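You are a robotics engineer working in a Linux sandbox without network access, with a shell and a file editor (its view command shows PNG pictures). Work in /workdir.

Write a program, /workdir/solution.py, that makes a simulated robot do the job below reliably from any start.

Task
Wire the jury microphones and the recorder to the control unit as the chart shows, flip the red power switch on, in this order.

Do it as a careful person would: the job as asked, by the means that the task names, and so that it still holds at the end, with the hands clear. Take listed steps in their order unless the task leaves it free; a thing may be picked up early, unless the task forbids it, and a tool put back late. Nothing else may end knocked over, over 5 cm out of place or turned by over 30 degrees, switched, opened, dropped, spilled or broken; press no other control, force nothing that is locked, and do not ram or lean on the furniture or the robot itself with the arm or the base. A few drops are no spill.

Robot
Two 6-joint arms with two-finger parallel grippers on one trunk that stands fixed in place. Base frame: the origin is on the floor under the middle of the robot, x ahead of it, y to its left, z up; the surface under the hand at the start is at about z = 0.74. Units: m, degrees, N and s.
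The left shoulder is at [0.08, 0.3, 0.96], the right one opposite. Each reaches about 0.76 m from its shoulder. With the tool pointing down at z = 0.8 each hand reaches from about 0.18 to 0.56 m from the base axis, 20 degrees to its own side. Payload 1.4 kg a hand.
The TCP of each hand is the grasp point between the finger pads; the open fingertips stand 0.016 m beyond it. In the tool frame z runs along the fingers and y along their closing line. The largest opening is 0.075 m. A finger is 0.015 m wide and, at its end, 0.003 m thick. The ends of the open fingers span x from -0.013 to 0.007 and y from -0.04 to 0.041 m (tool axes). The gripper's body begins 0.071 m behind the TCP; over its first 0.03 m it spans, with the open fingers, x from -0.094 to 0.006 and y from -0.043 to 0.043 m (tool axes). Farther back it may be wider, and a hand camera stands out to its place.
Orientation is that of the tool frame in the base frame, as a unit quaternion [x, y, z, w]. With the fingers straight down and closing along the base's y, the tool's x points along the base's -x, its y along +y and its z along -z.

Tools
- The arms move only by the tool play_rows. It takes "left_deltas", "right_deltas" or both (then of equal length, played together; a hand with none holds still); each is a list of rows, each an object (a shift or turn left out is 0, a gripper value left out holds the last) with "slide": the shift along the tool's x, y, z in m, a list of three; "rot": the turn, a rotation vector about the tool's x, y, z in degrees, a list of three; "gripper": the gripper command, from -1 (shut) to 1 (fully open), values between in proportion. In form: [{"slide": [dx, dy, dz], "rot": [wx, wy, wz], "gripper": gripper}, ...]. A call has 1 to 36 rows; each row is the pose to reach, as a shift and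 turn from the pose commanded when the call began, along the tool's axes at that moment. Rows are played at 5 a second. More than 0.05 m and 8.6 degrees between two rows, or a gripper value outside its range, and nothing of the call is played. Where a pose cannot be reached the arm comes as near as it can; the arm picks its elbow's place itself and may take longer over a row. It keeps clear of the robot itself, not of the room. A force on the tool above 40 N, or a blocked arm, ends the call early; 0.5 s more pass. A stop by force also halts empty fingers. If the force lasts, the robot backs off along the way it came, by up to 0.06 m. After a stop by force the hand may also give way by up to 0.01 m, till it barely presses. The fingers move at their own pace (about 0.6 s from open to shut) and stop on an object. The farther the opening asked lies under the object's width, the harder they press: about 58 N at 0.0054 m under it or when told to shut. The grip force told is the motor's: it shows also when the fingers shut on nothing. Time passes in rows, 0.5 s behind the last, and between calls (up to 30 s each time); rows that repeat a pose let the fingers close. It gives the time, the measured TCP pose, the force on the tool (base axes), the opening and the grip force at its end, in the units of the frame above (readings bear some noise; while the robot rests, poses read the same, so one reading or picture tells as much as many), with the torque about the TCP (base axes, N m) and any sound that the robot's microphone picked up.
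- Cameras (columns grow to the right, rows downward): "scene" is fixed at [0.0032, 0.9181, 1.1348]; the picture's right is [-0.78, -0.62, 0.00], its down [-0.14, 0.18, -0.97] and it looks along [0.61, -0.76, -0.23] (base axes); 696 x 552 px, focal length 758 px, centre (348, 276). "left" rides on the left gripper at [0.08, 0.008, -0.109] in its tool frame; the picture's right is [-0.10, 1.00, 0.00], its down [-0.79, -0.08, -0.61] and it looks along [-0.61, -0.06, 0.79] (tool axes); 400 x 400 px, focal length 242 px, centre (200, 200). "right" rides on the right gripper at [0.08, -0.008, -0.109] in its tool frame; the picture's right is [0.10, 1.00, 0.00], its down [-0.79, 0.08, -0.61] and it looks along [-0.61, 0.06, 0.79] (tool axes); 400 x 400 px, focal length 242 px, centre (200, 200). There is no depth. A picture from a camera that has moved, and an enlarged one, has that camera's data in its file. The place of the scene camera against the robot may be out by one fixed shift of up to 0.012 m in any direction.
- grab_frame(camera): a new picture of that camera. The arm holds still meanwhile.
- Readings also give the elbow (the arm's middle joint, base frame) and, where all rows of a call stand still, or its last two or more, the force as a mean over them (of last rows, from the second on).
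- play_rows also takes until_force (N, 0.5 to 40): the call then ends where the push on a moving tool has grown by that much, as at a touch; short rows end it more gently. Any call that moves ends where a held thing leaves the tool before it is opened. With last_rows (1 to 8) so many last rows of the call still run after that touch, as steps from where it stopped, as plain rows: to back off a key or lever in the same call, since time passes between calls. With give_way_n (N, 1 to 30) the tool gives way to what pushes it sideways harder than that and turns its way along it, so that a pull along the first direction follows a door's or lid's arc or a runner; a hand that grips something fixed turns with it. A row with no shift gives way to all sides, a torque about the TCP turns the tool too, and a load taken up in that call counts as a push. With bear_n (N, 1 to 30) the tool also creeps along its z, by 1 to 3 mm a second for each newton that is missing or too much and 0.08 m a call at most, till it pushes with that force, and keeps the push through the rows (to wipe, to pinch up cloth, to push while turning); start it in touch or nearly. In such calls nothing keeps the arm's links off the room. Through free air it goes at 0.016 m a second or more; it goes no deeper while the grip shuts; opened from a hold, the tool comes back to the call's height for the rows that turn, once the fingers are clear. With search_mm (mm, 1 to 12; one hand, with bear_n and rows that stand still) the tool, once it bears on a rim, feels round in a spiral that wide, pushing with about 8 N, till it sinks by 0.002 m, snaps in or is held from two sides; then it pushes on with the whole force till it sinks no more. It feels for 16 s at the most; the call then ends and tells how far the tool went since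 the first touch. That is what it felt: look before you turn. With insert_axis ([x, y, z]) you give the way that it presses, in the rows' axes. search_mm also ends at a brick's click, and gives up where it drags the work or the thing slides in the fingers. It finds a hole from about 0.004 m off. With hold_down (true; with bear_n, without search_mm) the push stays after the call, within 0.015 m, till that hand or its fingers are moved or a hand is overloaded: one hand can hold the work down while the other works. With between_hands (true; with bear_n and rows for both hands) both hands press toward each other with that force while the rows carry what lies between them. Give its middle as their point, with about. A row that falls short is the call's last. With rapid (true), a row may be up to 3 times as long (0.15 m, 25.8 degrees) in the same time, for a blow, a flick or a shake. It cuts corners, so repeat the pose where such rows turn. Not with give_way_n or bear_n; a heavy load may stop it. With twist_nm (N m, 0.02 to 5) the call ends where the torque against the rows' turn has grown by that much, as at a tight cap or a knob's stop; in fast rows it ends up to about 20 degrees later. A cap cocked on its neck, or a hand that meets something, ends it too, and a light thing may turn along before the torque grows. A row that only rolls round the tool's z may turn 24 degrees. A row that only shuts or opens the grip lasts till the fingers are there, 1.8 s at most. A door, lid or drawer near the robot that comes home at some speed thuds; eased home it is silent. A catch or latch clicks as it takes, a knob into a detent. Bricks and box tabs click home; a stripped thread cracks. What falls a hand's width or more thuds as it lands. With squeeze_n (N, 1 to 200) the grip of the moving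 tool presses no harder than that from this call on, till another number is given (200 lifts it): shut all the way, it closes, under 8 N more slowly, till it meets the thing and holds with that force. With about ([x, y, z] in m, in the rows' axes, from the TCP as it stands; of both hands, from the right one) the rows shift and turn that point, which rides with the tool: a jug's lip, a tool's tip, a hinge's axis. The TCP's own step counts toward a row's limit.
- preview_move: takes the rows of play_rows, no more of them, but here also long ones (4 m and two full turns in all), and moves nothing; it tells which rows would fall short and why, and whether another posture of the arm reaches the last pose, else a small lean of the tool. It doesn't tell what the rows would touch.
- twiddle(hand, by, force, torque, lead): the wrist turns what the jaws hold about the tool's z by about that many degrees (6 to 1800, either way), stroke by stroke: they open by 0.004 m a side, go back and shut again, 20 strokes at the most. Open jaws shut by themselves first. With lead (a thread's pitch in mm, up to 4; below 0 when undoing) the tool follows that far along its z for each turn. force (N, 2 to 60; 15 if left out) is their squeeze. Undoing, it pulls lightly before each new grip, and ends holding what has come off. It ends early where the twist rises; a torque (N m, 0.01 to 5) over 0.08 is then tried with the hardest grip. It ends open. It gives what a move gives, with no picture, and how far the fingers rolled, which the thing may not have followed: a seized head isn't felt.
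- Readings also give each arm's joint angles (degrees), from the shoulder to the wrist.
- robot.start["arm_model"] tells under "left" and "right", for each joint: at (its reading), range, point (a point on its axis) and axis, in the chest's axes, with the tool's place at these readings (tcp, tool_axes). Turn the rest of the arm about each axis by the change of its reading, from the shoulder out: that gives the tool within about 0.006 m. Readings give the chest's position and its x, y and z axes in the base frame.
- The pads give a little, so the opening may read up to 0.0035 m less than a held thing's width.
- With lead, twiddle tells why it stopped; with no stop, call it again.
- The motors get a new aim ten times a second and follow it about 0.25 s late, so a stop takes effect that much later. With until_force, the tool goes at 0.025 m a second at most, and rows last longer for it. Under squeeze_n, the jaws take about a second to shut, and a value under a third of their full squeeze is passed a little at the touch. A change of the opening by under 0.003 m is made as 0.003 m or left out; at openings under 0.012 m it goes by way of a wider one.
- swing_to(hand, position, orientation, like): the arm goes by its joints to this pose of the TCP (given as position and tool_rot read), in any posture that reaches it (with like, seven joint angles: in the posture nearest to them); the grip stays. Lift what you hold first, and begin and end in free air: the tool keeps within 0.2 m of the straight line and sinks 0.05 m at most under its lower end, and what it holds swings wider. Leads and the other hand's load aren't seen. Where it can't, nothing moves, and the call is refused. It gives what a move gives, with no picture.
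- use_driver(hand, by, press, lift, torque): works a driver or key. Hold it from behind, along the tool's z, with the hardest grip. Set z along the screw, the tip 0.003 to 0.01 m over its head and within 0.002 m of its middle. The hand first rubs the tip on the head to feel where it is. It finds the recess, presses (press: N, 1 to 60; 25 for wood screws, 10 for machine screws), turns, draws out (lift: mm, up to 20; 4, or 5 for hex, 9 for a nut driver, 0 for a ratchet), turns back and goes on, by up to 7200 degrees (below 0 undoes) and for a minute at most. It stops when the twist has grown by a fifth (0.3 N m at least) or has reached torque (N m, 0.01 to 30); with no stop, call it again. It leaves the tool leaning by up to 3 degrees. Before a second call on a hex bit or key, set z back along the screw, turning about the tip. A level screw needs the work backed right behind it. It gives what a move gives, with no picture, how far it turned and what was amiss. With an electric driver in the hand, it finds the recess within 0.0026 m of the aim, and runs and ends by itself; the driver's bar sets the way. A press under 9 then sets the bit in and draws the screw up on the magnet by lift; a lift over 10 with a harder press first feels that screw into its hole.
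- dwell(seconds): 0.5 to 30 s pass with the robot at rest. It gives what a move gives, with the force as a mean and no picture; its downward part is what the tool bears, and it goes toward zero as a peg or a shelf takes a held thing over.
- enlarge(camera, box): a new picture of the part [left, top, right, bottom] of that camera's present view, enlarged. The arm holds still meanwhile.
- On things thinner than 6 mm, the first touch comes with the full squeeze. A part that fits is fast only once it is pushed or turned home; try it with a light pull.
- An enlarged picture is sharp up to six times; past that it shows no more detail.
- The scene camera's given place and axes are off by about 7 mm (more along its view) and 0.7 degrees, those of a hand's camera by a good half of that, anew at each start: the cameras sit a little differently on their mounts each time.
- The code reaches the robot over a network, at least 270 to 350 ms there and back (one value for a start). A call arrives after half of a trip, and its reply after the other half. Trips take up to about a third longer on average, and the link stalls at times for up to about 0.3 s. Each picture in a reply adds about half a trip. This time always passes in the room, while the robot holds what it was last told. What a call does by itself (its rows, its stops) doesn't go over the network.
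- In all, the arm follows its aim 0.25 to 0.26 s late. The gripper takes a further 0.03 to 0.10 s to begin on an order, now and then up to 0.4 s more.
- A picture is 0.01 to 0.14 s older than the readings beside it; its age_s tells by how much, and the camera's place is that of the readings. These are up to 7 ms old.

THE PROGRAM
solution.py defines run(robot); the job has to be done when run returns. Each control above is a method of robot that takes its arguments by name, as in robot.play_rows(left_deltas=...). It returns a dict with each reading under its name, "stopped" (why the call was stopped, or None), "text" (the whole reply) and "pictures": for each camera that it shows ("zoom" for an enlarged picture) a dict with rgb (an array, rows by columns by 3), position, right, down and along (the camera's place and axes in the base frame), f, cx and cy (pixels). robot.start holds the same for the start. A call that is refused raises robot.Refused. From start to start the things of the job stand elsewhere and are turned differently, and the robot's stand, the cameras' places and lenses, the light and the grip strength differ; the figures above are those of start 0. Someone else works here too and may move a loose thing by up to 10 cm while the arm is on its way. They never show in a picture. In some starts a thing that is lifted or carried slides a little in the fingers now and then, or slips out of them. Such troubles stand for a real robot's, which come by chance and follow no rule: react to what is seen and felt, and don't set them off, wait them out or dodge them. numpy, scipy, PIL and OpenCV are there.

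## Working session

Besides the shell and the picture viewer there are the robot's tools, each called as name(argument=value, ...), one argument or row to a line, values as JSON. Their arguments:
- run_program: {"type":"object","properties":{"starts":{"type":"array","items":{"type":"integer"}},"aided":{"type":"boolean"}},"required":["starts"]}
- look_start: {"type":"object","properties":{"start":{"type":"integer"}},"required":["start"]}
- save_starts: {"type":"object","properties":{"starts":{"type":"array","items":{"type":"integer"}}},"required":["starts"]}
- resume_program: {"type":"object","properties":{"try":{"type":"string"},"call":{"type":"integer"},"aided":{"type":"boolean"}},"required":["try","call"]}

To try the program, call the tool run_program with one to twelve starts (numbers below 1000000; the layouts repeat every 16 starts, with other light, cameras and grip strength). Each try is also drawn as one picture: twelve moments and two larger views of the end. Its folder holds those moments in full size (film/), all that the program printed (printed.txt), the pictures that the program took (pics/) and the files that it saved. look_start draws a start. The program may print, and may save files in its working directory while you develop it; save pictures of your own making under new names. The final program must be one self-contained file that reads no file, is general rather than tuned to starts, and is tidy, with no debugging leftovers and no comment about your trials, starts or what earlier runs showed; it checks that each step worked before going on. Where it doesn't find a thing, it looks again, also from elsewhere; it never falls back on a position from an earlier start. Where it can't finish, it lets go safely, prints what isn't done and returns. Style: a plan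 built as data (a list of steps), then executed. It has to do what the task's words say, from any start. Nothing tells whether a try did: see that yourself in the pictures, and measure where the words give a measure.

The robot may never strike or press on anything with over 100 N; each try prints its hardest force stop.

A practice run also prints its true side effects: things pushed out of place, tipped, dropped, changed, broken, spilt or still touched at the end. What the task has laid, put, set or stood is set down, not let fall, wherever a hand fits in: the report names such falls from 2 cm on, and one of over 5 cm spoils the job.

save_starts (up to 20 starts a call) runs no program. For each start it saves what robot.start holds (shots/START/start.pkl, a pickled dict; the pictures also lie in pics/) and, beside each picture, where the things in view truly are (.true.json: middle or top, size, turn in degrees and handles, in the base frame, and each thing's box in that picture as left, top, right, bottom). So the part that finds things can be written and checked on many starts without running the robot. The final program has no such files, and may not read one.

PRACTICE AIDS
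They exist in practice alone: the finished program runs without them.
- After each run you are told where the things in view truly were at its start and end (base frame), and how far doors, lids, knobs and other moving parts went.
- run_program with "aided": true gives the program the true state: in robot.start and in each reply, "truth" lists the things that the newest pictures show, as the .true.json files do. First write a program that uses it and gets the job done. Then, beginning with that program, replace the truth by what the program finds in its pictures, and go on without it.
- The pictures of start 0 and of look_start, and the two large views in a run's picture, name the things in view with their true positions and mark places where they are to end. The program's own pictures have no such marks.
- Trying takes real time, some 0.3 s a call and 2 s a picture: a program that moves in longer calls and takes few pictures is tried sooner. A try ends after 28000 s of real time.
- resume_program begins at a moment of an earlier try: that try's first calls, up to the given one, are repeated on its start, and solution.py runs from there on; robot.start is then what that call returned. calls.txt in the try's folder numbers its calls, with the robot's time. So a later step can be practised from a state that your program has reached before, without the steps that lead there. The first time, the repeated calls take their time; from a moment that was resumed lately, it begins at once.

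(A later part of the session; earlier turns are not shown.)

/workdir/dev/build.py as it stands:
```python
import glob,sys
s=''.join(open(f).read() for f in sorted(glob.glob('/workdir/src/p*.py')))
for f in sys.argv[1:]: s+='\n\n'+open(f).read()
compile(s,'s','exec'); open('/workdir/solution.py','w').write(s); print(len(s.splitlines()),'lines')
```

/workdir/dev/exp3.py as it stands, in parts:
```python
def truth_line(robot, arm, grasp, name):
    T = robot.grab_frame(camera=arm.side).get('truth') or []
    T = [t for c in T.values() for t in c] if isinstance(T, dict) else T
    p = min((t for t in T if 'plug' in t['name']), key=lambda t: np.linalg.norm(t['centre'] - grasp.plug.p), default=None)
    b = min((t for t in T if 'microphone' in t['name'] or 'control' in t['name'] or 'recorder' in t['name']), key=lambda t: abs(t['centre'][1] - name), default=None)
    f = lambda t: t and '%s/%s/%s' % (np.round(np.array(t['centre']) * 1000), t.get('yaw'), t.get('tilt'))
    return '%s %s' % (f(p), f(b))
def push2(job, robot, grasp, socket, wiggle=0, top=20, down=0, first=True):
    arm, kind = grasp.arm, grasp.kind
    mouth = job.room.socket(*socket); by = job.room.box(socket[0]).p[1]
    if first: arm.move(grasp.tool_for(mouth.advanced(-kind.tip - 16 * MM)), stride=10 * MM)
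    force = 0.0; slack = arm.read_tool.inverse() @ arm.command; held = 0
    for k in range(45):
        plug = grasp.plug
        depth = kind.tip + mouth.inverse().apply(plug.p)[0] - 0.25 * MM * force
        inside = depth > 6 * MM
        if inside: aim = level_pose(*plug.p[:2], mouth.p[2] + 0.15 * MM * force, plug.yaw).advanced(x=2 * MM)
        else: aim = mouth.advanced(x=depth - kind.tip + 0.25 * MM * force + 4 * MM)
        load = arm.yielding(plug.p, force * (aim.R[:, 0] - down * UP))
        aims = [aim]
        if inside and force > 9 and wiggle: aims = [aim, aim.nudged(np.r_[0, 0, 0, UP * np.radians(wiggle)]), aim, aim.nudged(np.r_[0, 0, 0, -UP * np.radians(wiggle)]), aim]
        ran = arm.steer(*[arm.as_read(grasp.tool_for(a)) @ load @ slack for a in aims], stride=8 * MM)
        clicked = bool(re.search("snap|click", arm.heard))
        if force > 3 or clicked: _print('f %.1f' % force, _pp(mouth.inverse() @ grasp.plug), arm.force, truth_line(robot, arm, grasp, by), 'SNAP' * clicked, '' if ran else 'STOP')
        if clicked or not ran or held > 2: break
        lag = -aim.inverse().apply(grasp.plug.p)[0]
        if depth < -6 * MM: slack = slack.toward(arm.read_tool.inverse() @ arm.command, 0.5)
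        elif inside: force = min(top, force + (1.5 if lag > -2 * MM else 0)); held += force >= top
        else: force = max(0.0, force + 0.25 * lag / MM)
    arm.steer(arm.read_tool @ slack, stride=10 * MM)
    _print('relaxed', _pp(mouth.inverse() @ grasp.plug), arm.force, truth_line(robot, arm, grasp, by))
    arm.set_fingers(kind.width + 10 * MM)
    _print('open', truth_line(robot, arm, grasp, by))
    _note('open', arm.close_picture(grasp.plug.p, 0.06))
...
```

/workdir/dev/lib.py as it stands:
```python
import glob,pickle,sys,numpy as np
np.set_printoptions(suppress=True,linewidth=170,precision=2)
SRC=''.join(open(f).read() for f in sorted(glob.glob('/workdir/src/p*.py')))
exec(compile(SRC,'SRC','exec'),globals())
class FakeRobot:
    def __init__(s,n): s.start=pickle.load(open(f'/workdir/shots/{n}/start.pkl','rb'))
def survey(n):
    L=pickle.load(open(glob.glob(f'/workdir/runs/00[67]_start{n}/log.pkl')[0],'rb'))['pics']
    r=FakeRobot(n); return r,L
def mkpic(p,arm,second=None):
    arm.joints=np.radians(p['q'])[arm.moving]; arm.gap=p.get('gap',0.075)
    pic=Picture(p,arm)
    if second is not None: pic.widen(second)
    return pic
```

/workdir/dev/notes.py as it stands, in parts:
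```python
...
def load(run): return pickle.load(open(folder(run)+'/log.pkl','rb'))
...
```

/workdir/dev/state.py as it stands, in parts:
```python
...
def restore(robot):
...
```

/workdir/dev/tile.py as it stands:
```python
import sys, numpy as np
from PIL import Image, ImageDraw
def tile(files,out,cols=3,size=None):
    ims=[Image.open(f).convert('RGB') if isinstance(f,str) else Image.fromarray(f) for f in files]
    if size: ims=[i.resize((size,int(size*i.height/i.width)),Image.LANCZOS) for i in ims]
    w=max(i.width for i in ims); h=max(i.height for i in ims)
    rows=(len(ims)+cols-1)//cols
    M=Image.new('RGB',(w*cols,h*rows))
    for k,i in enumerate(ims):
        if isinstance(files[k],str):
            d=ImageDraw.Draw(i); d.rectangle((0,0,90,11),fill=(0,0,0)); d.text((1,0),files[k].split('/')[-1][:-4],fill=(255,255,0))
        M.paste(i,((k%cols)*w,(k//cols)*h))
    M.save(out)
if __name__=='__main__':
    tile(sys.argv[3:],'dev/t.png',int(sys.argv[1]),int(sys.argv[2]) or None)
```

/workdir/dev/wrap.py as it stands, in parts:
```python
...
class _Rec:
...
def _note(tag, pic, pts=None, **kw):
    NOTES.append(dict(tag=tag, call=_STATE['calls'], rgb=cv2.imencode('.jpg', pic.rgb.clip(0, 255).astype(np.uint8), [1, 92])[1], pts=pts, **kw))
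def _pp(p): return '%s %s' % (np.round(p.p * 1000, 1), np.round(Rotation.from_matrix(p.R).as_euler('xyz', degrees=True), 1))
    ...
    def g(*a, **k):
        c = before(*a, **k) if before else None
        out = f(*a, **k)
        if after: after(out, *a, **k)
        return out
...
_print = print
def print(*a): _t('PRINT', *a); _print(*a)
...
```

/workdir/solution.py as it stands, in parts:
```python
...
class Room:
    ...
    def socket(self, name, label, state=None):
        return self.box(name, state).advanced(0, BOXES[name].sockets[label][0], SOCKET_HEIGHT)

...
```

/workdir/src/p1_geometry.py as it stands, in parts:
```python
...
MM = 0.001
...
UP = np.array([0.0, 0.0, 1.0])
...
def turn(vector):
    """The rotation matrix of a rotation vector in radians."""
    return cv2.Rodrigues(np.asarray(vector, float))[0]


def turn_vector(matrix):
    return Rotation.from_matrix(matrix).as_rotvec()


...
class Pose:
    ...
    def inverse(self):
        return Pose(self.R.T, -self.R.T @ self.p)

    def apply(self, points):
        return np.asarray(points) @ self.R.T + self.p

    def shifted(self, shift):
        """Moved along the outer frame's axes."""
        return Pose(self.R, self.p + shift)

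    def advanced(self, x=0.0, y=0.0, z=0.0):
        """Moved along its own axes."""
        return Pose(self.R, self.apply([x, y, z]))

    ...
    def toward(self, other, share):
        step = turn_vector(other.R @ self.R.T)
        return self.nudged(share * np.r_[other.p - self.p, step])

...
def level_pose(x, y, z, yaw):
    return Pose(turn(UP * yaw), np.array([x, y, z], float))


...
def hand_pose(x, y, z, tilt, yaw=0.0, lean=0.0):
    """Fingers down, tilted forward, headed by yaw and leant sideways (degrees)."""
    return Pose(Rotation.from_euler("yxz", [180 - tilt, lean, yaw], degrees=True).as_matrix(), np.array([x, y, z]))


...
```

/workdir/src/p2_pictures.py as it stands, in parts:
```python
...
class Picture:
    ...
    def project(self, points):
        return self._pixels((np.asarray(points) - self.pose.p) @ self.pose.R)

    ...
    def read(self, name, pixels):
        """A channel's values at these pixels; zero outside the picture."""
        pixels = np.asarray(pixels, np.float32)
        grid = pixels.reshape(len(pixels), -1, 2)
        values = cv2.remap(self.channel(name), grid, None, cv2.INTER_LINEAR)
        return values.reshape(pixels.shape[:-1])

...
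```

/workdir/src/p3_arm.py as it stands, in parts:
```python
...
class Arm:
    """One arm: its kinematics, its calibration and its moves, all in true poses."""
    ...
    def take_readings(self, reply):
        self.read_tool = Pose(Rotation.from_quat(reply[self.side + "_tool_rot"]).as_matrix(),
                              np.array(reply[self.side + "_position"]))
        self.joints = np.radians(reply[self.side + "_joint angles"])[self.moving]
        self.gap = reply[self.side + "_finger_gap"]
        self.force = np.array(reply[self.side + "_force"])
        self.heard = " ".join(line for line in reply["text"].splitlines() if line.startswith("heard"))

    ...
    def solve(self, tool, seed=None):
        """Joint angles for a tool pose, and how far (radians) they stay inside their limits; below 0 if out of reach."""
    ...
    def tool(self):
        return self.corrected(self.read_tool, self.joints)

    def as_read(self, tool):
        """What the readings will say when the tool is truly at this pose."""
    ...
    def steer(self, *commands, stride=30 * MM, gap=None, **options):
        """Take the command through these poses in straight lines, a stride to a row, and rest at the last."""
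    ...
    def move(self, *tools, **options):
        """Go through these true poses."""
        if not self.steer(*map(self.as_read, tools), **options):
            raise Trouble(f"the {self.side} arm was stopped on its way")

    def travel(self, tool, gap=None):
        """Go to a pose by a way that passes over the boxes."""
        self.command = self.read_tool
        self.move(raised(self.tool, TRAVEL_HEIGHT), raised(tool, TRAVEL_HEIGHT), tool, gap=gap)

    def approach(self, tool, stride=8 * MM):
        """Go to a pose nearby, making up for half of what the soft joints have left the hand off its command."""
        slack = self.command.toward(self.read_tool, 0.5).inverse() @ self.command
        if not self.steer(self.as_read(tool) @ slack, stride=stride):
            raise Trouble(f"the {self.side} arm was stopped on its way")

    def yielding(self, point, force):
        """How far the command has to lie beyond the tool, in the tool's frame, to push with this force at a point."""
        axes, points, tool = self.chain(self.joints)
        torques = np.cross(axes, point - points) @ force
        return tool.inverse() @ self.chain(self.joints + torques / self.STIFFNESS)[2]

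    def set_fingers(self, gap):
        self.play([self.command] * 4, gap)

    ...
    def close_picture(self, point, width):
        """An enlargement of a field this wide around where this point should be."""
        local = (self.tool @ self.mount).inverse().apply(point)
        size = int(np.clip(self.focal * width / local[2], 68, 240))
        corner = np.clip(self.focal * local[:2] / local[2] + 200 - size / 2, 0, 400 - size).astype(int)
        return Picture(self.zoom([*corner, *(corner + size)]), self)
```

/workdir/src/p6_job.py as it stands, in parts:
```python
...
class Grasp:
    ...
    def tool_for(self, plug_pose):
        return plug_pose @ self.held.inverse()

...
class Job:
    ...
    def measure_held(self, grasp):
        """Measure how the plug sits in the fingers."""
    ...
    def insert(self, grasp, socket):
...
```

```bash
cd /workdir && export OMP_NUM_THREADS=1 OPENBLAS_NUM_THREADS=1 && cat > dev/blk.py <<'E'
import sys; sys.path.insert(0,'dev')
from lib import *
from notes import load
for run in sys.argv[1:]:
    D=load(run)
    class R: start=D['start']
    arms={k:Arm(R,k) for k in ('left','right')}; prev=''
    for i,(name,kw,o) in enumerate(D['log']):
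        if name!='play_rows': continue
        for side,A in arms.items():
            if side+'_deltas' not in kw: continue
            r=kw[side+'_deltas'][-1]; before=A.read_tool; q0=A.joints
            cmd=A.command@Pose(turn(np.radians(r['rot'])),np.array(r['slide']))
            A.take_readings(o); blocked=o['stopped'] and 'blocked' in o['stopped']
            ref,q=(before,q0) if blocked else (A.read_tool,A.joints)
            qc,_=A.solve(cmd,q); qr,_=A.solve(ref,q)
            line='%s %d rows %d dq %s |dp| %.0f ang %.1f %s'%(run,i+1,len(kw[side+'_deltas']),np.round(np.degrees(qc-qr),1),np.linalg.norm(cmd.p-ref.p)*1e3,np.degrees(np.linalg.norm(turn_vector(cmd.R@ref.R.T))),'BLOCKED '+o['stopped'][11:17] if blocked else A.force)
            if blocked: print(prev); print(line)
            prev=line
            A.command=A.read_tool if o['stopped'] else cmd
E
python dev/blk.py 10:0 10:7 10:11 | head -30
```

```text
10:0 111 rows 3 dq [ -1.   -0.2  -1.5 -21.6   7.7  -1.1] |dp| 108 ang 24.4 [-31.5   5.    0. ]
10:0 112 rows 3 dq [ -1.2  -0.2  -2.  -23.6   8.4  -1.3] |dp| 120 ang 27.0 BLOCKED row 3 
10:0 241 rows 3 dq [ -0.8  -0.3  -0.8 -18.4   6.3  -1.1] |dp| 89 ang 20.3 [-25.    2.2   3.2]
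10:0 242 rows 3 dq [ -1.   -0.2  -1.4 -20.3   7.3  -1. ] |dp| 101 ang 23.0 BLOCKED row 3 
10:0 290 rows 3 dq [ -0.5   0.9  -0.8 -19.8   0.2  -0. ] |dp| 83 ang 19.7 [-31.7  12.5  16.8]
10:0 291 rows 3 dq [ -0.7   1.   -1.4 -21.8   1.1  -0.3] |dp| 95 ang 22.1 BLOCKED row 1 
10:0 304 rows 3 dq [ -0.7  -1.1  -2.  -18.4   6.3   0.2] |dp| 104 ang 22.6 [-5.3 -6.3 -7.7]
10:0 305 rows 3 dq [ -0.9  -1.4  -2.3 -20.1   7.3   0.4] |dp| 115 ang 25.1 BLOCKED row 3 
```

```bash
cd /workdir && python - <<'E'
s=open('dev/exp3.py').read()
s=s[:s.index("def push2")]+'''
def enter(job, robot, grasp, socket, top, first=True):
    arm, kind = grasp.arm, grasp.kind
    mouth = job.room.socket(*socket)
    if first: arm.move(grasp.tool_for(mouth.advanced(-kind.tip - 16 * MM)), stride=10 * MM)
    force = 0.0; slack = arm.read_tool.inverse() @ arm.command; held = 0
    for k in range(45):
        plug = grasp.plug
        depth = kind.tip + mouth.inverse().apply(plug.p)[0] - 0.25 * MM * force
        inside = depth > 6 * MM
        if inside: aim = level_pose(*plug.p[:2], mouth.p[2] + 0.15 * MM * force, plug.yaw).advanced(x=2 * MM)
        else: aim = mouth.advanced(x=depth - kind.tip + 0.25 * MM * force + 4 * MM)
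        arm.steer(arm.as_read(grasp.tool_for(aim)) @ arm.yielding(plug.p, force * aim.R[:, 0]) @ slack, stride=8 * MM)
        if 'snap' in arm.heard: _print('SNAP', force)
        if held: break
        lag = -aim.inverse().apply(grasp.plug.p)[0]
        if depth < -6 * MM: slack = slack.toward(arm.read_tool.inverse() @ arm.command, 0.5)
        elif inside: force = min(top, force + (1.5 if lag > -2 * MM else 0)); held += force >= top
        else: force = max(0.0, force + 0.25 * lag / MM)
    return slack
def _run(robot):
    job = restore(robot); g = job.grasp; arm = g.arm; socket = ('microphone 1', 'IN'); mouth = job.room.socket(*socket)
    slack = enter(job, robot, g, socket, 4)
    arm.steer(arm.read_tool @ slack); arm.set_fingers(0.027)
    plug = g.plug
    arm.approach(arm.tool.shifted(-8 * MM * plug.R[:, 0]))
    g.held = arm.tool.inverse() @ plug
    arm.set_fingers(0)
    job.measure_held(g)
    slack = enter(job, robot, g, socket, 12, False)
    def say(tag): _print(tag, _pp(mouth.inverse() @ g.plug), arm.force, truth_line(robot, arm, g, 0.02), arm.heard)
    say('in')
    base = level_pose(*g.plug.p[:2], mouth.p[2] + 2 * MM, g.plug.yaw)
    def cmd(f, y=0, z=0, pitch=0, yaw=0):
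        aim = base.advanced(0.25 * MM * (f - 12), y * MM, z * MM) @ Pose(turn(np.radians([0, pitch, yaw])), np.zeros(3))
        return arm.as_read(g.tool_for(aim)) @ arm.yielding(g.plug.p, f * base.R[:, 0]) @ slack
    for f in (14, 17):
        for way in WAYS:
            arm.steer(cmd(f, **way), stride=8 * MM); heard = arm.heard
            say('%s %s' % (f, way))
            if heard: return _print(heard)
WAYS = [{}, dict(pitch=-3), dict(pitch=-3, z=-3), dict(pitch=-3, z=-3, yaw=-6), dict(pitch=-3, z=-3, yaw=6), dict(pitch=-3, z=-3, y=-8), dict(pitch=-3, z=-3, y=8), dict(pitch=-6, z=-3), dict(z=-3)]
'''
open('dev/exp3.py','w').write(s)
E
python dev/build.py dev/wrap.py dev/state.py dev/exp3.py
```

```text
1551 lines
```

resume_program(
  try="010_start0",
  call=88,
  aided=true,
)

```text
start 0: the program ran to its end; ended at 196 s after 32 calls; force stops 0; side effects: jury lead0 a is still touched; picture: runs/013_start0/film.png
truly, at the start (base frame, m): blue lead middle [0.485, 0.389, 0.743]; blue plug middle [0.444, 0.28, 0.747], turned 158.0 degrees; blue plug middle [0.494, 0.26, 0.747], turned 158.0 degrees; blue lead middle [0.488, -0.098, 0.743]; blue plug middle [0.418, 0.005, 0.747], turned 22.0 degrees; blue plug middle [0.468, 0.025, 0.747], turned 22.0 degrees; blue lead middle [0.412, -0.253, 0.743]; blue plug middle [0.362, -0.138, 0.747], turned 11.0 degrees; blue plug middle [0.415, -0.128, 0.747], turned 11.0 degrees; red lead middle [0.395, 0.327, 0.743]; red plug middle [0.372, 0.198, 0.747], turned 177.0 degrees; red plug middle [0.426, 0.195, 0.747], turned 177.0 degrees; red power switch middle [0.571, 0.22, 0.807], slid to 0.0 (shut 0.0, open 0.014); right jury microphone middle [0.657, -0.305, 0.863], turned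 -90.0 degrees; recorder middle [0.581, 0.403, 0.769], turned -85.0 degrees; control unit middle [0.596, 0.214, 0.769], turned -87.0 degrees
truly, at the end (base frame, m): blue lead middle [0.409, 0.107, 0.755]; blue plug middle [0.531, 0.051, 0.765], turned -90.0 degrees; blue plug middle [0.527, 0.159, 0.766], turned -88.0 degrees; blue lead middle [0.488, -0.098, 0.743]; blue plug middle [0.418, 0.005, 0.747], turned 22.0 degrees; blue plug middle [0.468, 0.025, 0.747], turned 22.0 degrees; blue lead middle [0.412, -0.253, 0.743]; blue plug middle [0.362, -0.138, 0.747], turned 11.0 degrees; blue plug middle [0.415, -0.128, 0.747], turned 11.0 degrees; red lead middle [0.314, 0.257, 0.742]; red plug middle [0.365, 0.123, 0.747], turned -155.0 degrees; red plug middle [0.416, 0.183, 0.747], turned -149.0 degrees; red power switch middle [0.573, 0.219, 0.807], slid to 0.0 (shut 0.0, open 0.014); left jury microphone middle [0.655, 0.017, 0.863], turned -92.0 degrees; control unit middle [0.599, 0.214, 0.769], turned -85.0 degrees; middle jury microphone middle [0.645, -0.147, 0.863], turned -92.0 degrees
truly, parts that move: red power switch slides from 0 (shut) to 14 (open) mm: 0 at the start, 0 to 0 on the way, 0 at the end
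in [18.1  9.9  4. ] [ 0.2  0.2 -1.3] [-18.1   2.7  -0.6] [528.  51. 767.]/-89.0/88 [655.  17. 863.]/-92.0/0 
14 {} [20.1  9.6  4.5] [ 0.2 -0.1 -1.5] [-20.5   2.8  -3. ] [529.  51. 766.]/-89.0/88 [655.  17. 863.]/-92.0/0 
14 {'pitch': -3} [21.7  9.   4.5] [-0.1 -3.  -2. ] [-7.4 -4.2 -1.4] [531.  51. 765.]/-90.0/91 [655.  17. 863.]/-92.0/0 heard: snap
heard: snap
```

```bash
cd /workdir && for s in 7 11; do echo == $s; grep -v "measure_plug" runs/010_start$s/trace.txt | sed -n 9,400p | awk '{ if ($3=="f" && $4+0<6) next; print }' | cut -c1-150 | head -42; done
```

```text
== 7
[37 54s] pairs [['436,-76/112 1.00', '385,-95/112 1.00'], ['442,23/-65 1.00', '393,2/-66 1.00'], ['352,-214/84 0.99', '298,-208/84 0.99']]
[37 54s] plug_in [('control', 'MICS')]
[37 54s]    grasp left [440.  28. 759.  30. -65.   0.] gap 31 plug yaw -65
[40 67s]    grasp left [438.  27. 759.  30. -67.   0.] gap 31 plug yaw -67
[46 75s]    measure_held 0.91 [447.3   8.5 745.7] [  0.3  -0.8 -67.3] d [-0.1  0.1  0.9] [-0.1 -0.7 -0.1] gap 16.0
[46 75s] carry [('control', 'MICS')]
[48 79s]    measure_held 0.94 [444.4  93.7 789. ] [-0.5 -0.7 -0.6] d [-0.2  0.   0. ] [ 0.1  0.1 -0. ] gap 16.0
[49 79s]    observe ['clMICS', 'clREC'] surprise 3 {'cl': [494.7, 111.8, 0.2, -0.8, -0.2]}
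[49 79s] insert [('control', 'MICS')]
[50 82s] push []
[62 98s]       f 7.8 [-1.   2.3  1. ] [ 0.4  0.8 -0.3] [-15.2   2.9   3.8]
[63 99s]       f 9.9 [0.2 2.7 1.5] [ 0.4  0.9 -0.3] [-14.3   0.5   5.2]
[64 101s]       f 12.1 [1.3 3.2 1.5] [ 0.4  0.9 -0.6] [-17.1  -0.5   4.7]
[65 102s]       f 14.3 [2.9 3.  2.3] [ 0.4  0.9 -0.7] [-20.9   2.1   4.5]
[66 104s]       f 16.4 [5.9 3.5 3. ] [ 0.1  0.5 -0.4] [-26.5   3.5  -1.6]
[67 105s]       f 16.7 [6.2 4.  3.3] [ 0.1  0.9 -0. ] [-28.6   2.   -0.3]
[68 106s]       f 19.1 [7.3 4.2 3.8] [0.2 0.8 0.2] [-29.2   1.3   1.2]
[69 108s]    !! ['stopped in row 3 (left hand): the force on the tool passed its limit at 40 N (the readings are from after the stop); the commanded p
[69 108s]       f 21.3 [-0.6  2.1  1.3] [ 0.   2.6 -0.2] [-2.7 -2.9 -1.7]
[70 109s]       f 21.3 [-0.2  2.6  0.9] [0.2 2.9 0.1] [-12.5   2.3   3.4]
[71 109s]    measure_held 0.91 [494.3  64.5 766. ] [0.  2.7 0.1] d [-0.1 -0.   0.1] [-0.  -0.3 -0.1] gap 16.0
[72 111s] push []
[80 121s]       f 6.5 [-10.4   1.3   1.9] [0.5 1.6 0.8] [ 6.  -3.4 -8.5]
[81 121s]    measure_held 0.94 [484.1  63.2 766.5] [0.1 1.9 1. ] d [ 0.   0.1 -0.1] [-0.3  0.3 -0. ] gap 16.0
[82 123s] push []
[105 152s]       f 6.4 [-16.7   4.5  -0.7] [ 1.2  1.4 -0.5] [-6.4  1.5 11.6]
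[106 152s]    measure_held 0.91 [477.7  66.1 764.6] [ 0.9  0.8 -0.5] d [-0.  -0.1  0.3] [-0.2 -0.7 -0. ] gap 16.0
[107 154s] push []
[120 171s]       f 6.3 [-11.3  -0.4   0.1] [-0.5  0.6  1.8] [-4.   0.1  6.3]
[121 171s]    measure_held 0.94 [483.4  61.5 765.5] [-0.5  0.2  1.9] d [ 0.  -0.1  0.1] [ 0.2 -0.4 -0.1] gap 16.0
[121 171s] PRINT control MICS to microphone 1 IN: the plug doesn't go in; trying again
[121 171s] let_go []
[131 190s] pairs [['436,-75/112 1.00', '385,-95/112 1.00'], ['392,2/-67 1.00', '437,48/4 0.98'], ['351,-213/84 0.99', '297,-208/84 0.99']]
[131 190s] plug_in [('control', 'MICS')]
[131 190s]    grasp left [432.  47. 763.  30.   4.   0.] gap 31 plug yaw 4
[134 203s]    grasp left [420.  53. 773.  30.   1.   0.] gap 31 plug yaw 1
[140 211s]    measure_held 0.03 [440.7  51.7 760. ] [0.5 0.  0.8] d [ 0.  -0.4  0. ] [-0.  -0.   0.2] gap 16.0
[140 211s] PRINT control MICS to microphone 1 IN: the plug isn't square in the fingers; trying again
[140 211s] let_go []
[150 229s] pairs [['385,-95/112 1.00', '436,-76/112 1.00'], ['352,-214/84 1.00', '297,-208/84 0.99'], ['392,2/-67 1.00', '411,50/1 0.96']]
[150 229s] plug_in [('control', 'MICS')]
[150 229s]    grasp left [406.  50. 764.  30.   1.   0.] gap 31 plug yaw 1
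== 11
[37 56s] pairs [['372,-43/130 1.00', '415,-8/131 1.00'], ['364,-156/75 0.99', '417,-170/75 0.99'], ['441,219/-123 0.85', '488,192/-124 0.84']]
[37 56s] plug_in [('control', 'MICS')]
[37 56s]    grasp left [ 482.  199.  765.   30. -104.   22.] gap 36 plug yaw -124
[40 70s]    grasp left [ 482.  199.  764.   30. -110.   22.] gap 34 plug yaw -120
[46 79s]    measure_held 0.95 [484.4 174.9 747.1] [  17.6    0.1 -114.9] d [ 2.1 -2.2 -1.9] [-5.7 -1.4 -3.8] gap 16.0
[46 79s] carry [('control', 'MICS')]
[48 86s]    measure_held 0.92 [489.9 145.8 783.6] [-1.8 -0.3  0.5] d [ 0.1  0.3 -0.1] [-1.7 -0.3  0.3] gap 16.0
[49 86s]    observe ['clMICS', 'clREC'] surprise 4 {'cl': [540.3, 161.1, 0.7, -0.1, -0.3]}
[49 86s] insert [('control', 'MICS')]
[50 89s] push []
[62 105s]       f 6.5 [-2.3  3.4  0.9] [0.7 0.4 0. ] [-12.5   2.9   0.2]
[63 106s]       f 8.7 [-0.3  3.8  1.3] [ 0.5  0.6 -0.1] [-15.4   3.7  -0.3]
[64 107s]       f 9.2 [1.3 4.5 1.3] [ 0.6  0.5 -0.5] [-14.9   1.5   0.3]
[65 109s]    !! ['heard: snap']
[65 109s]       f 11.3 [4.9 4.5 2.4] [ 0.6  0.  -0.5] [-15.1   3.1  -1. ]
[66 111s]       f 11.3 [0.9 2.1 0.2] [-0.   1.  -0.9] [-1.9 -0.3 -1.9]
[71 118s]    observe ['clREC', 'm1IN', 'rrIN'] surprise 3 
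[78 129s] pairs [['373,-42/131 1.00', '415,-8/131 1.00'], ['365,-156/75 0.99', '417,-170/75 0.98'], ['477,111/-43 0.92', '526,111/0 1.00']]
[78 129s] plug_in [('microphone 1', 'IN')]
[78 129s]    grasp left [473. 115. 759.  30. -43.   0.] gap 31 plug yaw -43
[81 142s]    grasp left [473. 117. 759.  30. -44.   0.] gap 31 plug yaw -44
[87 151s]    measure_held 0.87 [491.  104.7 747.2] [ -0.2  -0.5 -43.5] d [ 0.1  0.1 -0.9] [-0.7 -0.3  0.2] gap 16.3
[87 151s] carry [('microphone 1', 'IN')]
[89 156s]    measure_held 0.72 [482.9   2.7 784.7] [10.7 -8.3  0.8] d [-0.6  0.4  3.9] [ 1.4 -8.5  1. ] gap 16.0
[90 156s]    observe ['m1OUT'] surprise 37 {'m1': [538.2, -37.8, -0.1, 0.6, -0.2]}
[92 160s]    measure_held 0.55 [481.6  25.7 781.9] [-0.9  6.5 -0.9] d [ 0.7 -0.2 -3.3] [ 0.   5.7 -0.4] gap 16.0
[93 160s]    observe ['m1OUT'] surprise 12 {'m1': [538.9, -35.1, -0.0, 0.6, -0.3]}
[95 164s]    measure_held 0.71 [480.5 -16.5 793.5] [6.3 4.9 0.8] d [ 0.   0.1 -1.9] [-0.1  4.3  0.1] gap 16.0
[96 164s]    observe ['m1OUT'] surprise 13 {'m1': [537.5, -37.7, -0.2, 0.8, -0.4]}
[96 164s] PRINT control MICS to microphone 1 IN: the socket isn't where it was; trying again
[96 164s] let_go []
[106 185s] pairs [['372,-42/131 1.00', '414,-8/131 1.00'], ['364,-155/75 0.99', '417,-170/75 0.99'], ['520,28/44 0.91', '527,111/0 1.00']]
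[106 185s] plug_in [('microphone 1', 'IN')]
[106 185s]    grasp right [514.  27. 761.  30.  44. -12.] gap 24 plug yaw 44
[108 196s]    grasp right [519.  30. 762.  30.  45. -12.] gap 24 plug yaw 45
[110 199s] PRINT control MICS to microphone 1 IN: the plug isn't where it was; trying again
[110 199s] let_go []
[117 211s] pairs [['372,-42/131 1.00', '414,-9/132 1.00'], ['364,-156/75 1.00', '416,-170/75 0.99'], ['521,28/44 0.89', '527,111/0 1.00']]
[117 211s] plug_in [('microphone 1', 'IN')]
[117 211s]    grasp right [513.  29. 763.  30.  44. -22.] gap 24 plug yaw 44
[120 225s]    grasp right [520.  28. 762.  30.  45. -12.] gap 24 plug yaw 45
[125 234s] PRINT control MICS to microphone 1 IN: the fingers closed to 0.0 mm; trying again
```

```bash
cd /workdir && python dev/notes.py 10:11 3 520 35-37 39-40 74-80 88-90 && grep -n "" runs/010_start11/calls.txt | sed -n 88,90p; python - <<'E'
import sys; sys.path.insert(0,'dev')
from notes import load
D=load('10:11')
for i in (86,87,90,93): o=D['log'][i][2]; print(i+1,o['left_force'],o['left_torque'],o['left_position'])
E
```

```text
88:88 155.7 s play_rows
89:89 156.1 s enlarge
90:90 156.6 s enlargeTraceback (most recent call last):
  File "<stdin>", line 4, in <module>
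KeyError: 'left_force'
```

View /workdir/dev/t.png

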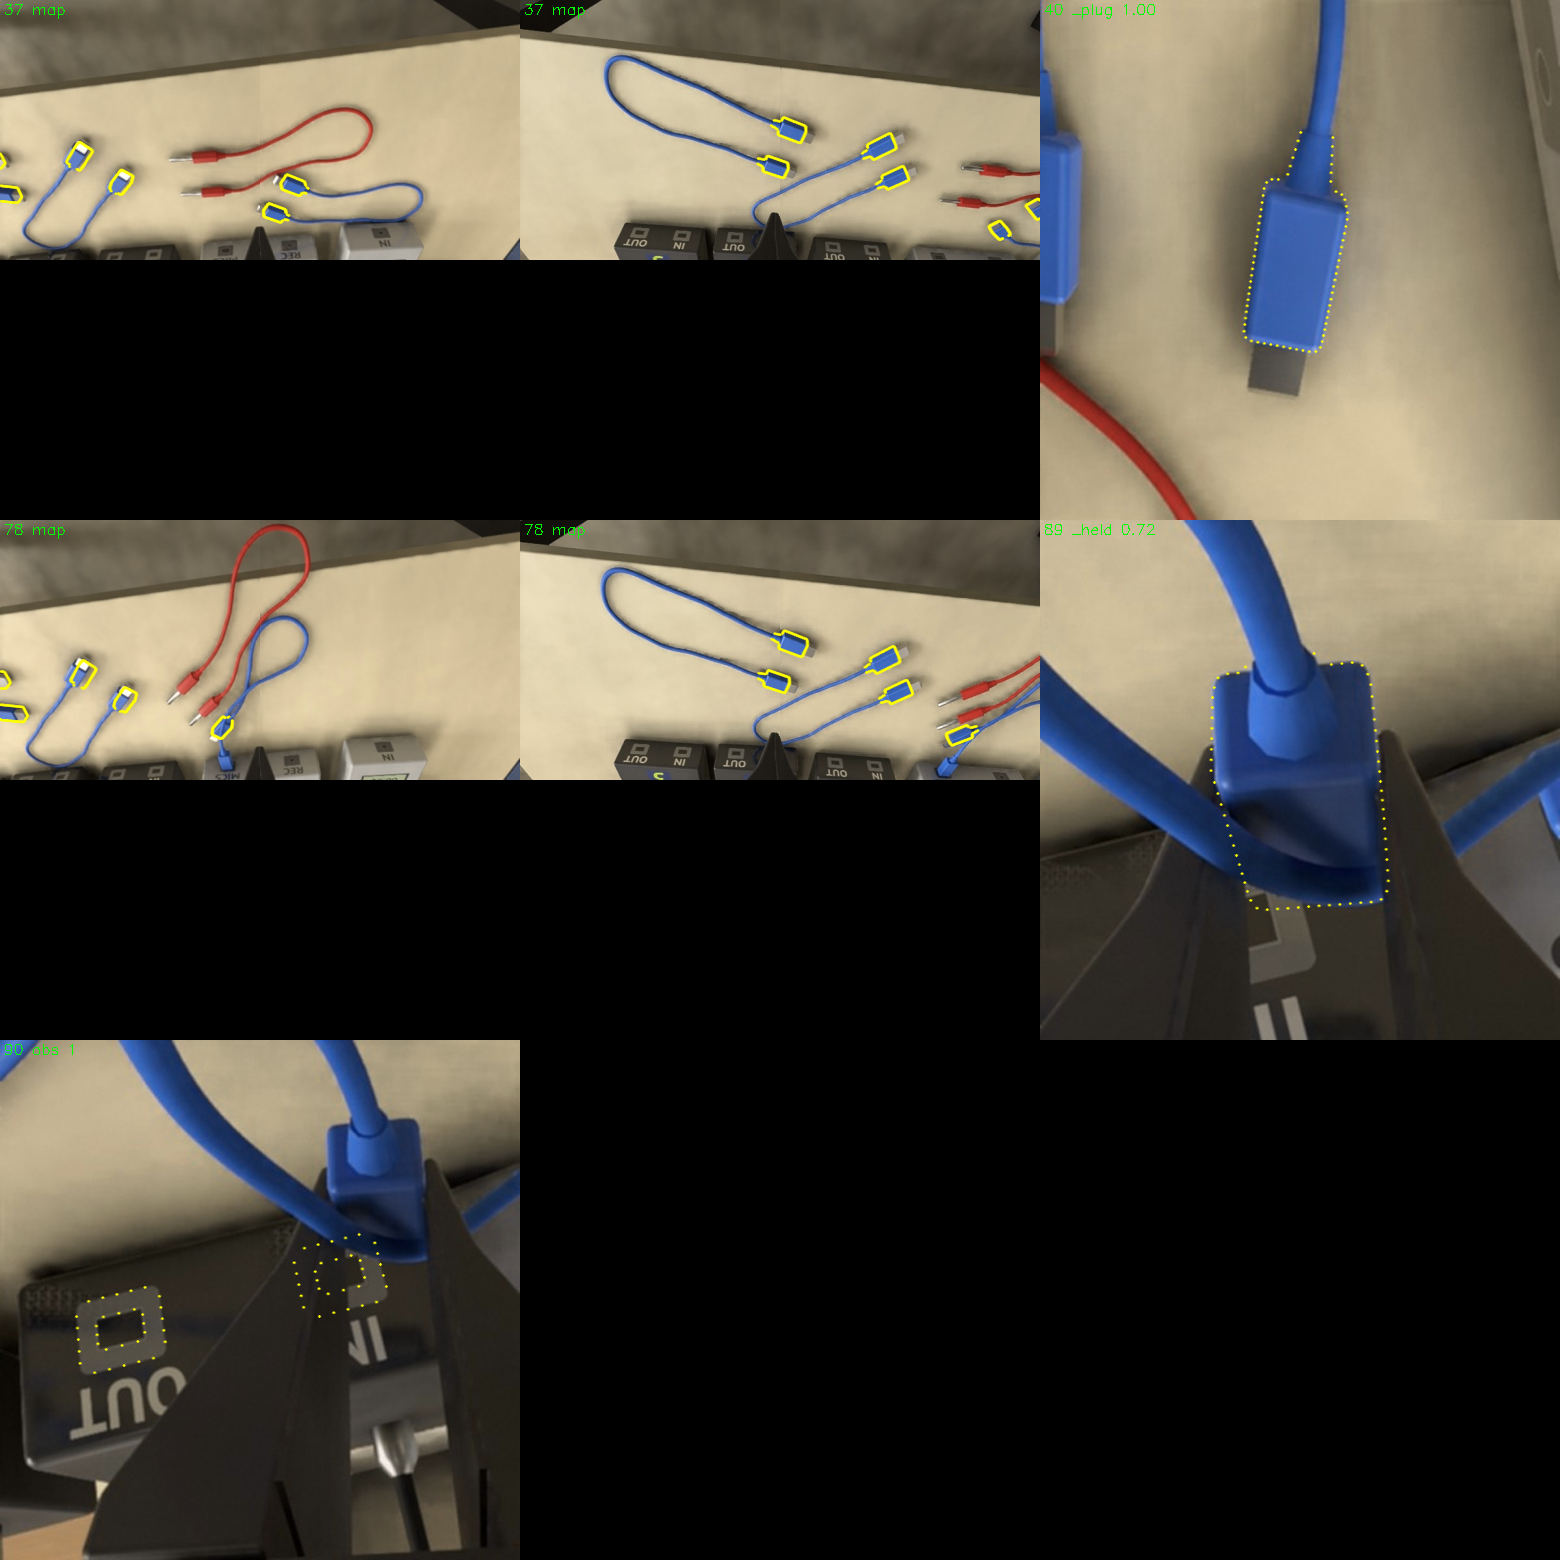

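```bash
cd /workdir && export OMP_NUM_THREADS=1 OPENBLAS_NUM_THREADS=1 && sed -n 1,10p runs/010_start0/trace.txt | cut -c1-150; python dev/snap.py 10:0 30 && cat > dev/exp4.py <<'E'
def tl(robot, arm):
    T = robot.grab_frame(camera='scene').get('truth') or []
    T = [t for c in T.values() for t in c] if isinstance(T, dict) else T
    return [(np.round(np.array(t['centre']) * 1000).tolist(), t.get('yaw'), {k: v for k, v in t.items() if 'slid' in k or 'joint' in k}) for t in T if 'switch' in t['name'] or 'control' in t['name']]
def _run(robot):
    job = restore(robot); arm = job.arms['left']
    box = job.room.box('control'); knob = box.advanced(0.035, 0.007, 0.067); yaw = np.degrees(box.yaw)
    for lead, h, tilt in ((0.03, 0.08, 0), (0.0, 0.05, 0)):
        arm.travel(hand_pose(*knob.apply([lead, 0, h]), tilt, yaw), gap=0.075)
        pic = arm.close_picture(knob.p, 0.12)
        _note('knob', pic, pic.project(knob.apply(np.array(list(itertools.product((-7, 7), (-5, 5), (-9, 9)))) * MM)))
        _state.append(pic)
    tool = hand_pose(*knob.apply([0, 0, 0.012]), 0, yaw)
    arm.move(tool.shifted(UP * 0.02), gap=0.03); arm.approach(tool); arm.set_fingers(0)
    _print('gap', arm.gap, tl(robot, arm))
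    slack = arm.read_tool.inverse() @ arm.command; start = arm.tool
    for f in range(2, 24, 2):
        ran = arm.steer(arm.read_tool.shifted(-box.R[:, 1] * 2 * MM) @ arm.yielding(knob.p, -f * box.R[:, 1]) @ slack, stride=0.01)
        moved = box.R.T @ (arm.tool.p - start.p)
        _print(f, moved * 1000, arm.force, arm.heard, tl(robot, arm))
        if moved[1] < -0.02 or not ran: break
    arm.steer(arm.read_tool @ slack, stride=0.01); arm.set_fingers(0.04)
    arm.move(arm.tool.shifted(UP * 0.03)); arm.travel(hand_pose(*knob.apply([0.03, 0, 0.08]), 0, yaw), gap=0.075)
    _note('knob', arm.close_picture(knob.p, 0.12))
_state = []
E
python dev/build.py dev/wrap.py dev/state.py dev/exp4.py
```

```text
[5 6s]    observe ['clMICS', 'clREC', 'rrIN'] surprise 3 
[11 16s]    observe ['m1IN', 'm1OUT', 'm2IN', 'm2OUT', 'm3IN', 'm3OUT'] surprise 3 
[14 20s]    observe ['m2IN', 'm2OUT', 'm3IN', 'm3OUT'] surprise 1 
[17 24s]    observe ['m1IN', 'm1OUT', 'm2IN', 'm2OUT', 'm3IN', 'm3OUT'] surprise 1 
[20 28s]    observe ['clMICS', 'clREC', 'm1IN', 'm1OUT', 'm2IN', 'm2OUT'] surprise 5 
[24 36s]    observe ['clMICS', 'clREC', 'rrIN'] surprise 4 
[27 40s]    observe ['clMICS', 'clREC', 'm1IN', 'm1OUT', 'rrIN'] surprise 5 
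[30 44s]    observe ['clMICS', 'm1IN', 'm1OUT', 'm2IN', 'm2OUT'] surprise 10 
[37 56s] pairs [['361,-137/103 1.00', '414,-126/103 1.00'], ['415,8/113 1.00', '465,28/113 1.00'], ['488,266/-115 0.86', '437,285/-113 0.80']]
[37 56s] plug_in [('control', 'MICS')]
ok 25104
1527 lines
```

resume_program(
  try="010_start0",
  call=30,
  aided=true,
)

```text
start 0: the program ran to its end; ended at 49 s after 1 calls; force stops 0; side effects: none; picture: runs/014_start0/film.png
truly, at the start (base frame, m): blue lead middle [0.485, 0.389, 0.743]; blue plug middle [0.444, 0.28, 0.747], turned 158.0 degrees; blue plug middle [0.494, 0.26, 0.747], turned 158.0 degrees; blue lead middle [0.488, -0.098, 0.743]; blue plug middle [0.418, 0.005, 0.747], turned 22.0 degrees; blue plug middle [0.468, 0.025, 0.747], turned 22.0 degrees; blue lead middle [0.412, -0.253, 0.743]; blue plug middle [0.362, -0.138, 0.747], turned 11.0 degrees; blue plug middle [0.415, -0.128, 0.747], turned 11.0 degrees; red lead middle [0.395, 0.327, 0.743]; red plug middle [0.372, 0.198, 0.747], turned 177.0 degrees; red plug middle [0.426, 0.195, 0.747], turned 177.0 degrees; red power switch middle [0.571, 0.22, 0.807], slid to 0.0 (shut 0.0, open 0.014); right jury microphone middle [0.657, -0.305, 0.863], turned -90.0 degrees; recorder middle [0.581, 0.403, 0.769], turned -85.0 degrees; control unit middle [0.596, 0.214, 0.769], turned -87.0 degrees
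truly, at the end (base frame, m): blue lead middle [0.485, 0.389, 0.743]; blue plug middle [0.444, 0.28, 0.747], turned 158.0 degrees; blue plug middle [0.494, 0.26, 0.747], turned 158.0 degrees; blue lead middle [0.488, -0.098, 0.743]; blue plug middle [0.418, 0.005, 0.747], turned 22.0 degrees; blue plug middle [0.468, 0.025, 0.747], turned 22.0 degrees; blue lead middle [0.412, -0.253, 0.743]; blue plug middle [0.362, -0.138, 0.747], turned 11.0 degrees; blue plug middle [0.415, -0.128, 0.747], turned 11.0 degrees; red lead middle [0.395, 0.327, 0.743]; red plug middle [0.372, 0.198, 0.747], turned 177.0 degrees; red plug middle [0.426, 0.195, 0.747], turned 177.0 degrees; red power switch middle [0.571, 0.22, 0.807], slid to 0.0 (shut 0.0, open 0.014); control unit middle [0.596, 0.214, 0.769], turned -87.0 degrees; left jury microphone middle [0.643, 0.019, 0.863], turned -87.0 degrees; recorder middle [0.581, 0.403, 0.769], turned -85.0 degrees
truly, parts that move: red power switch slides from 0 (shut) to 14 (open) mm: 0 at the start, 0 to 0 on the way, 0 at the end
Traceback (most recent call last):
  File "solution.py", line 1477, in run
    _run(rec)
    ~~~~^^^^^
  File "solution.py", line 1511, in _run
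    arm.travel(hand_pose(*knob.apply([lead, 0, h]), tilt, yaw), gap=0.075)
    ~~~~~~~~~~^^^^^^^^^^^^^^^^^^^^^^^^^^^^^^^^^^^^^^^^^^^^^^^^^^^^^^^^^^^^
  File "solution.py", line 474, in travel
    self.move(raised(self.tool, TRAVEL_HEIGHT), raised(tool, TRAVEL_HEIGHT), tool, gap=gap)
    ~~~~~~~~~^^^^^^^^^^^^^^^^^^^^^^^^^^^^^^^^^^^^^^^^^^^^^^^^^^^^^^^^^^^^^^^^^^^^^^^^^^^^^^
  File "solution.py", line 469, in move
    raise Trouble(f"the {self.side} arm was stopped on its way")
<run_path>.Trouble: the left arm was stopped on its way
```

```bash
cd /workdir && sed -i 's/((0.03, 0.08, 0), (0.0, 0.05, 0))/((0.0, 0.08, 18), (-0.02, 0.06, 25))/; s/hand_pose(\*knob.apply(\[0, 0, 0.012\]), 0, yaw)/hand_pose(*knob.apply([-0.005, 0, 0.014]), 20, yaw)/; s/knob.apply(\[0.03, 0, 0.08\]), 0, yaw/knob.apply([0.0, 0, 0.08]), 18, yaw/' dev/exp4.py && python dev/build.py dev/wrap.py dev/state.py dev/exp4.py
```

```text
1527 lines
```

resume_program(
  try="010_start0",
  call=30,
  aided=true,
)

```text
start 0: the program ran to its end; ended at 77 s after 25 calls; force stops 0; side effects: none; picture: runs/015_start0/film.png
truly, at the start (base frame, m): blue lead middle [0.485, 0.389, 0.743]; blue plug middle [0.444, 0.28, 0.747], turned 158.0 degrees; blue plug middle [0.494, 0.26, 0.747], turned 158.0 degrees; blue lead middle [0.488, -0.098, 0.743]; blue plug middle [0.418, 0.005, 0.747], turned 22.0 degrees; blue plug middle [0.468, 0.025, 0.747], turned 22.0 degrees; blue lead middle [0.412, -0.253, 0.743]; blue plug middle [0.362, -0.138, 0.747], turned 11.0 degrees; blue plug middle [0.415, -0.128, 0.747], turned 11.0 degrees; red lead middle [0.395, 0.327, 0.743]; red plug middle [0.372, 0.198, 0.747], turned 177.0 degrees; red plug middle [0.426, 0.195, 0.747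], turned 177.0 degrees; red power switch middle [0.571, 0.22, 0.807], slid to 0.0 (shut 0.0, open 0.014); right jury microphone middle [0.657, -0.305, 0.863], turned -90.0 degrees; recorder middle [0.581, 0.403, 0.769], turned -85.0 degrees; control unit middle [0.596, 0.214, 0.769], turned -87.0 degrees
truly, at the end (base frame, m): blue lead middle [0.485, 0.389, 0.743]; blue plug middle [0.444, 0.28, 0.747], turned 158.0 degrees; blue plug middle [0.494, 0.26, 0.747], turned 158.0 degrees; blue lead middle [0.488, -0.098, 0.743]; blue plug middle [0.418, 0.005, 0.747], turned 22.0 degrees; blue plug middle [0.468, 0.025, 0.747], turned 22.0 degrees; blue lead middle [0.412, -0.253, 0.743]; blue plug middle [0.362, -0.138, 0.747], turned 11.0 degrees; blue plug middle [0.415, -0.128, 0.747], turned 11.0 degrees; red lead middle [0.395, 0.327, 0.743]; red plug middle [0.372, 0.198, 0.747], turned 177.0 degrees; red plug middle [0.426, 0.195, 0.747], turned 177.0 degrees; red power switch middle [0.572, 0.206, 0.807], slid to 0.014 (shut 0.0, open 0.014); control unit middle [0.596, 0.214, 0.769], turned -87.0 degrees; recorder middle [0.581, 0.403, 0.769], turned -85.0 degrees; left jury microphone middle [0.643, 0.019, 0.863], turned -87.0 degrees
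truly, parts that move: red power switch slides from 0 (shut) to 14 (open) mm: 0 at the start, 0 to 14 on the way, 14 at the end
gap 0.011 [([571.0, 220.0, 807.0], None, {}), ([596.0, 214.0, 769.0], -87.0, {})]
2 [-0.2 -3.1 -0.1] [-8.3  3.   1.3]  [([571.0, 220.0, 807.0], None, {}), ([596.0, 214.0, 769.0], -87.0, {})]
4 [-0.6 -5.   0.3] [4.3 4.2 3. ]  [([571.0, 220.0, 807.0], None, {}), ([596.0, 214.0, 769.0], -87.0, {})]
6 [-0.5 -6.3  0.2] [1.3 8.1 1.8]  [([571.0, 219.0, 807.0], None, {}), ([596.0, 214.0, 769.0], -87.0, {})]
8 [ -0.4 -11.2   0.5] [3.5 4.5 1.4]  [([571.0, 213.0, 807.0], None, {}), ([596.0, 214.0, 769.0], -87.0, {})]
10 [ -0.4 -20.    0.5] [-8.9 10.1  0. ] heard: click [([572.0, 206.0, 807.0], None, {}), ([596.0, 214.0, 769.0], -87.0, {})]
12 [ -0.5 -22.5   0.9] [-2.7 12.7  2.1]  [([572.0, 206.0, 807.0], None, {}), ([596.0, 214.0, 769.0], -87.0, {})]
```

```bash
cd /workdir && python dev/notes.py 15 3 450 knob
```

```text
(no output)
```

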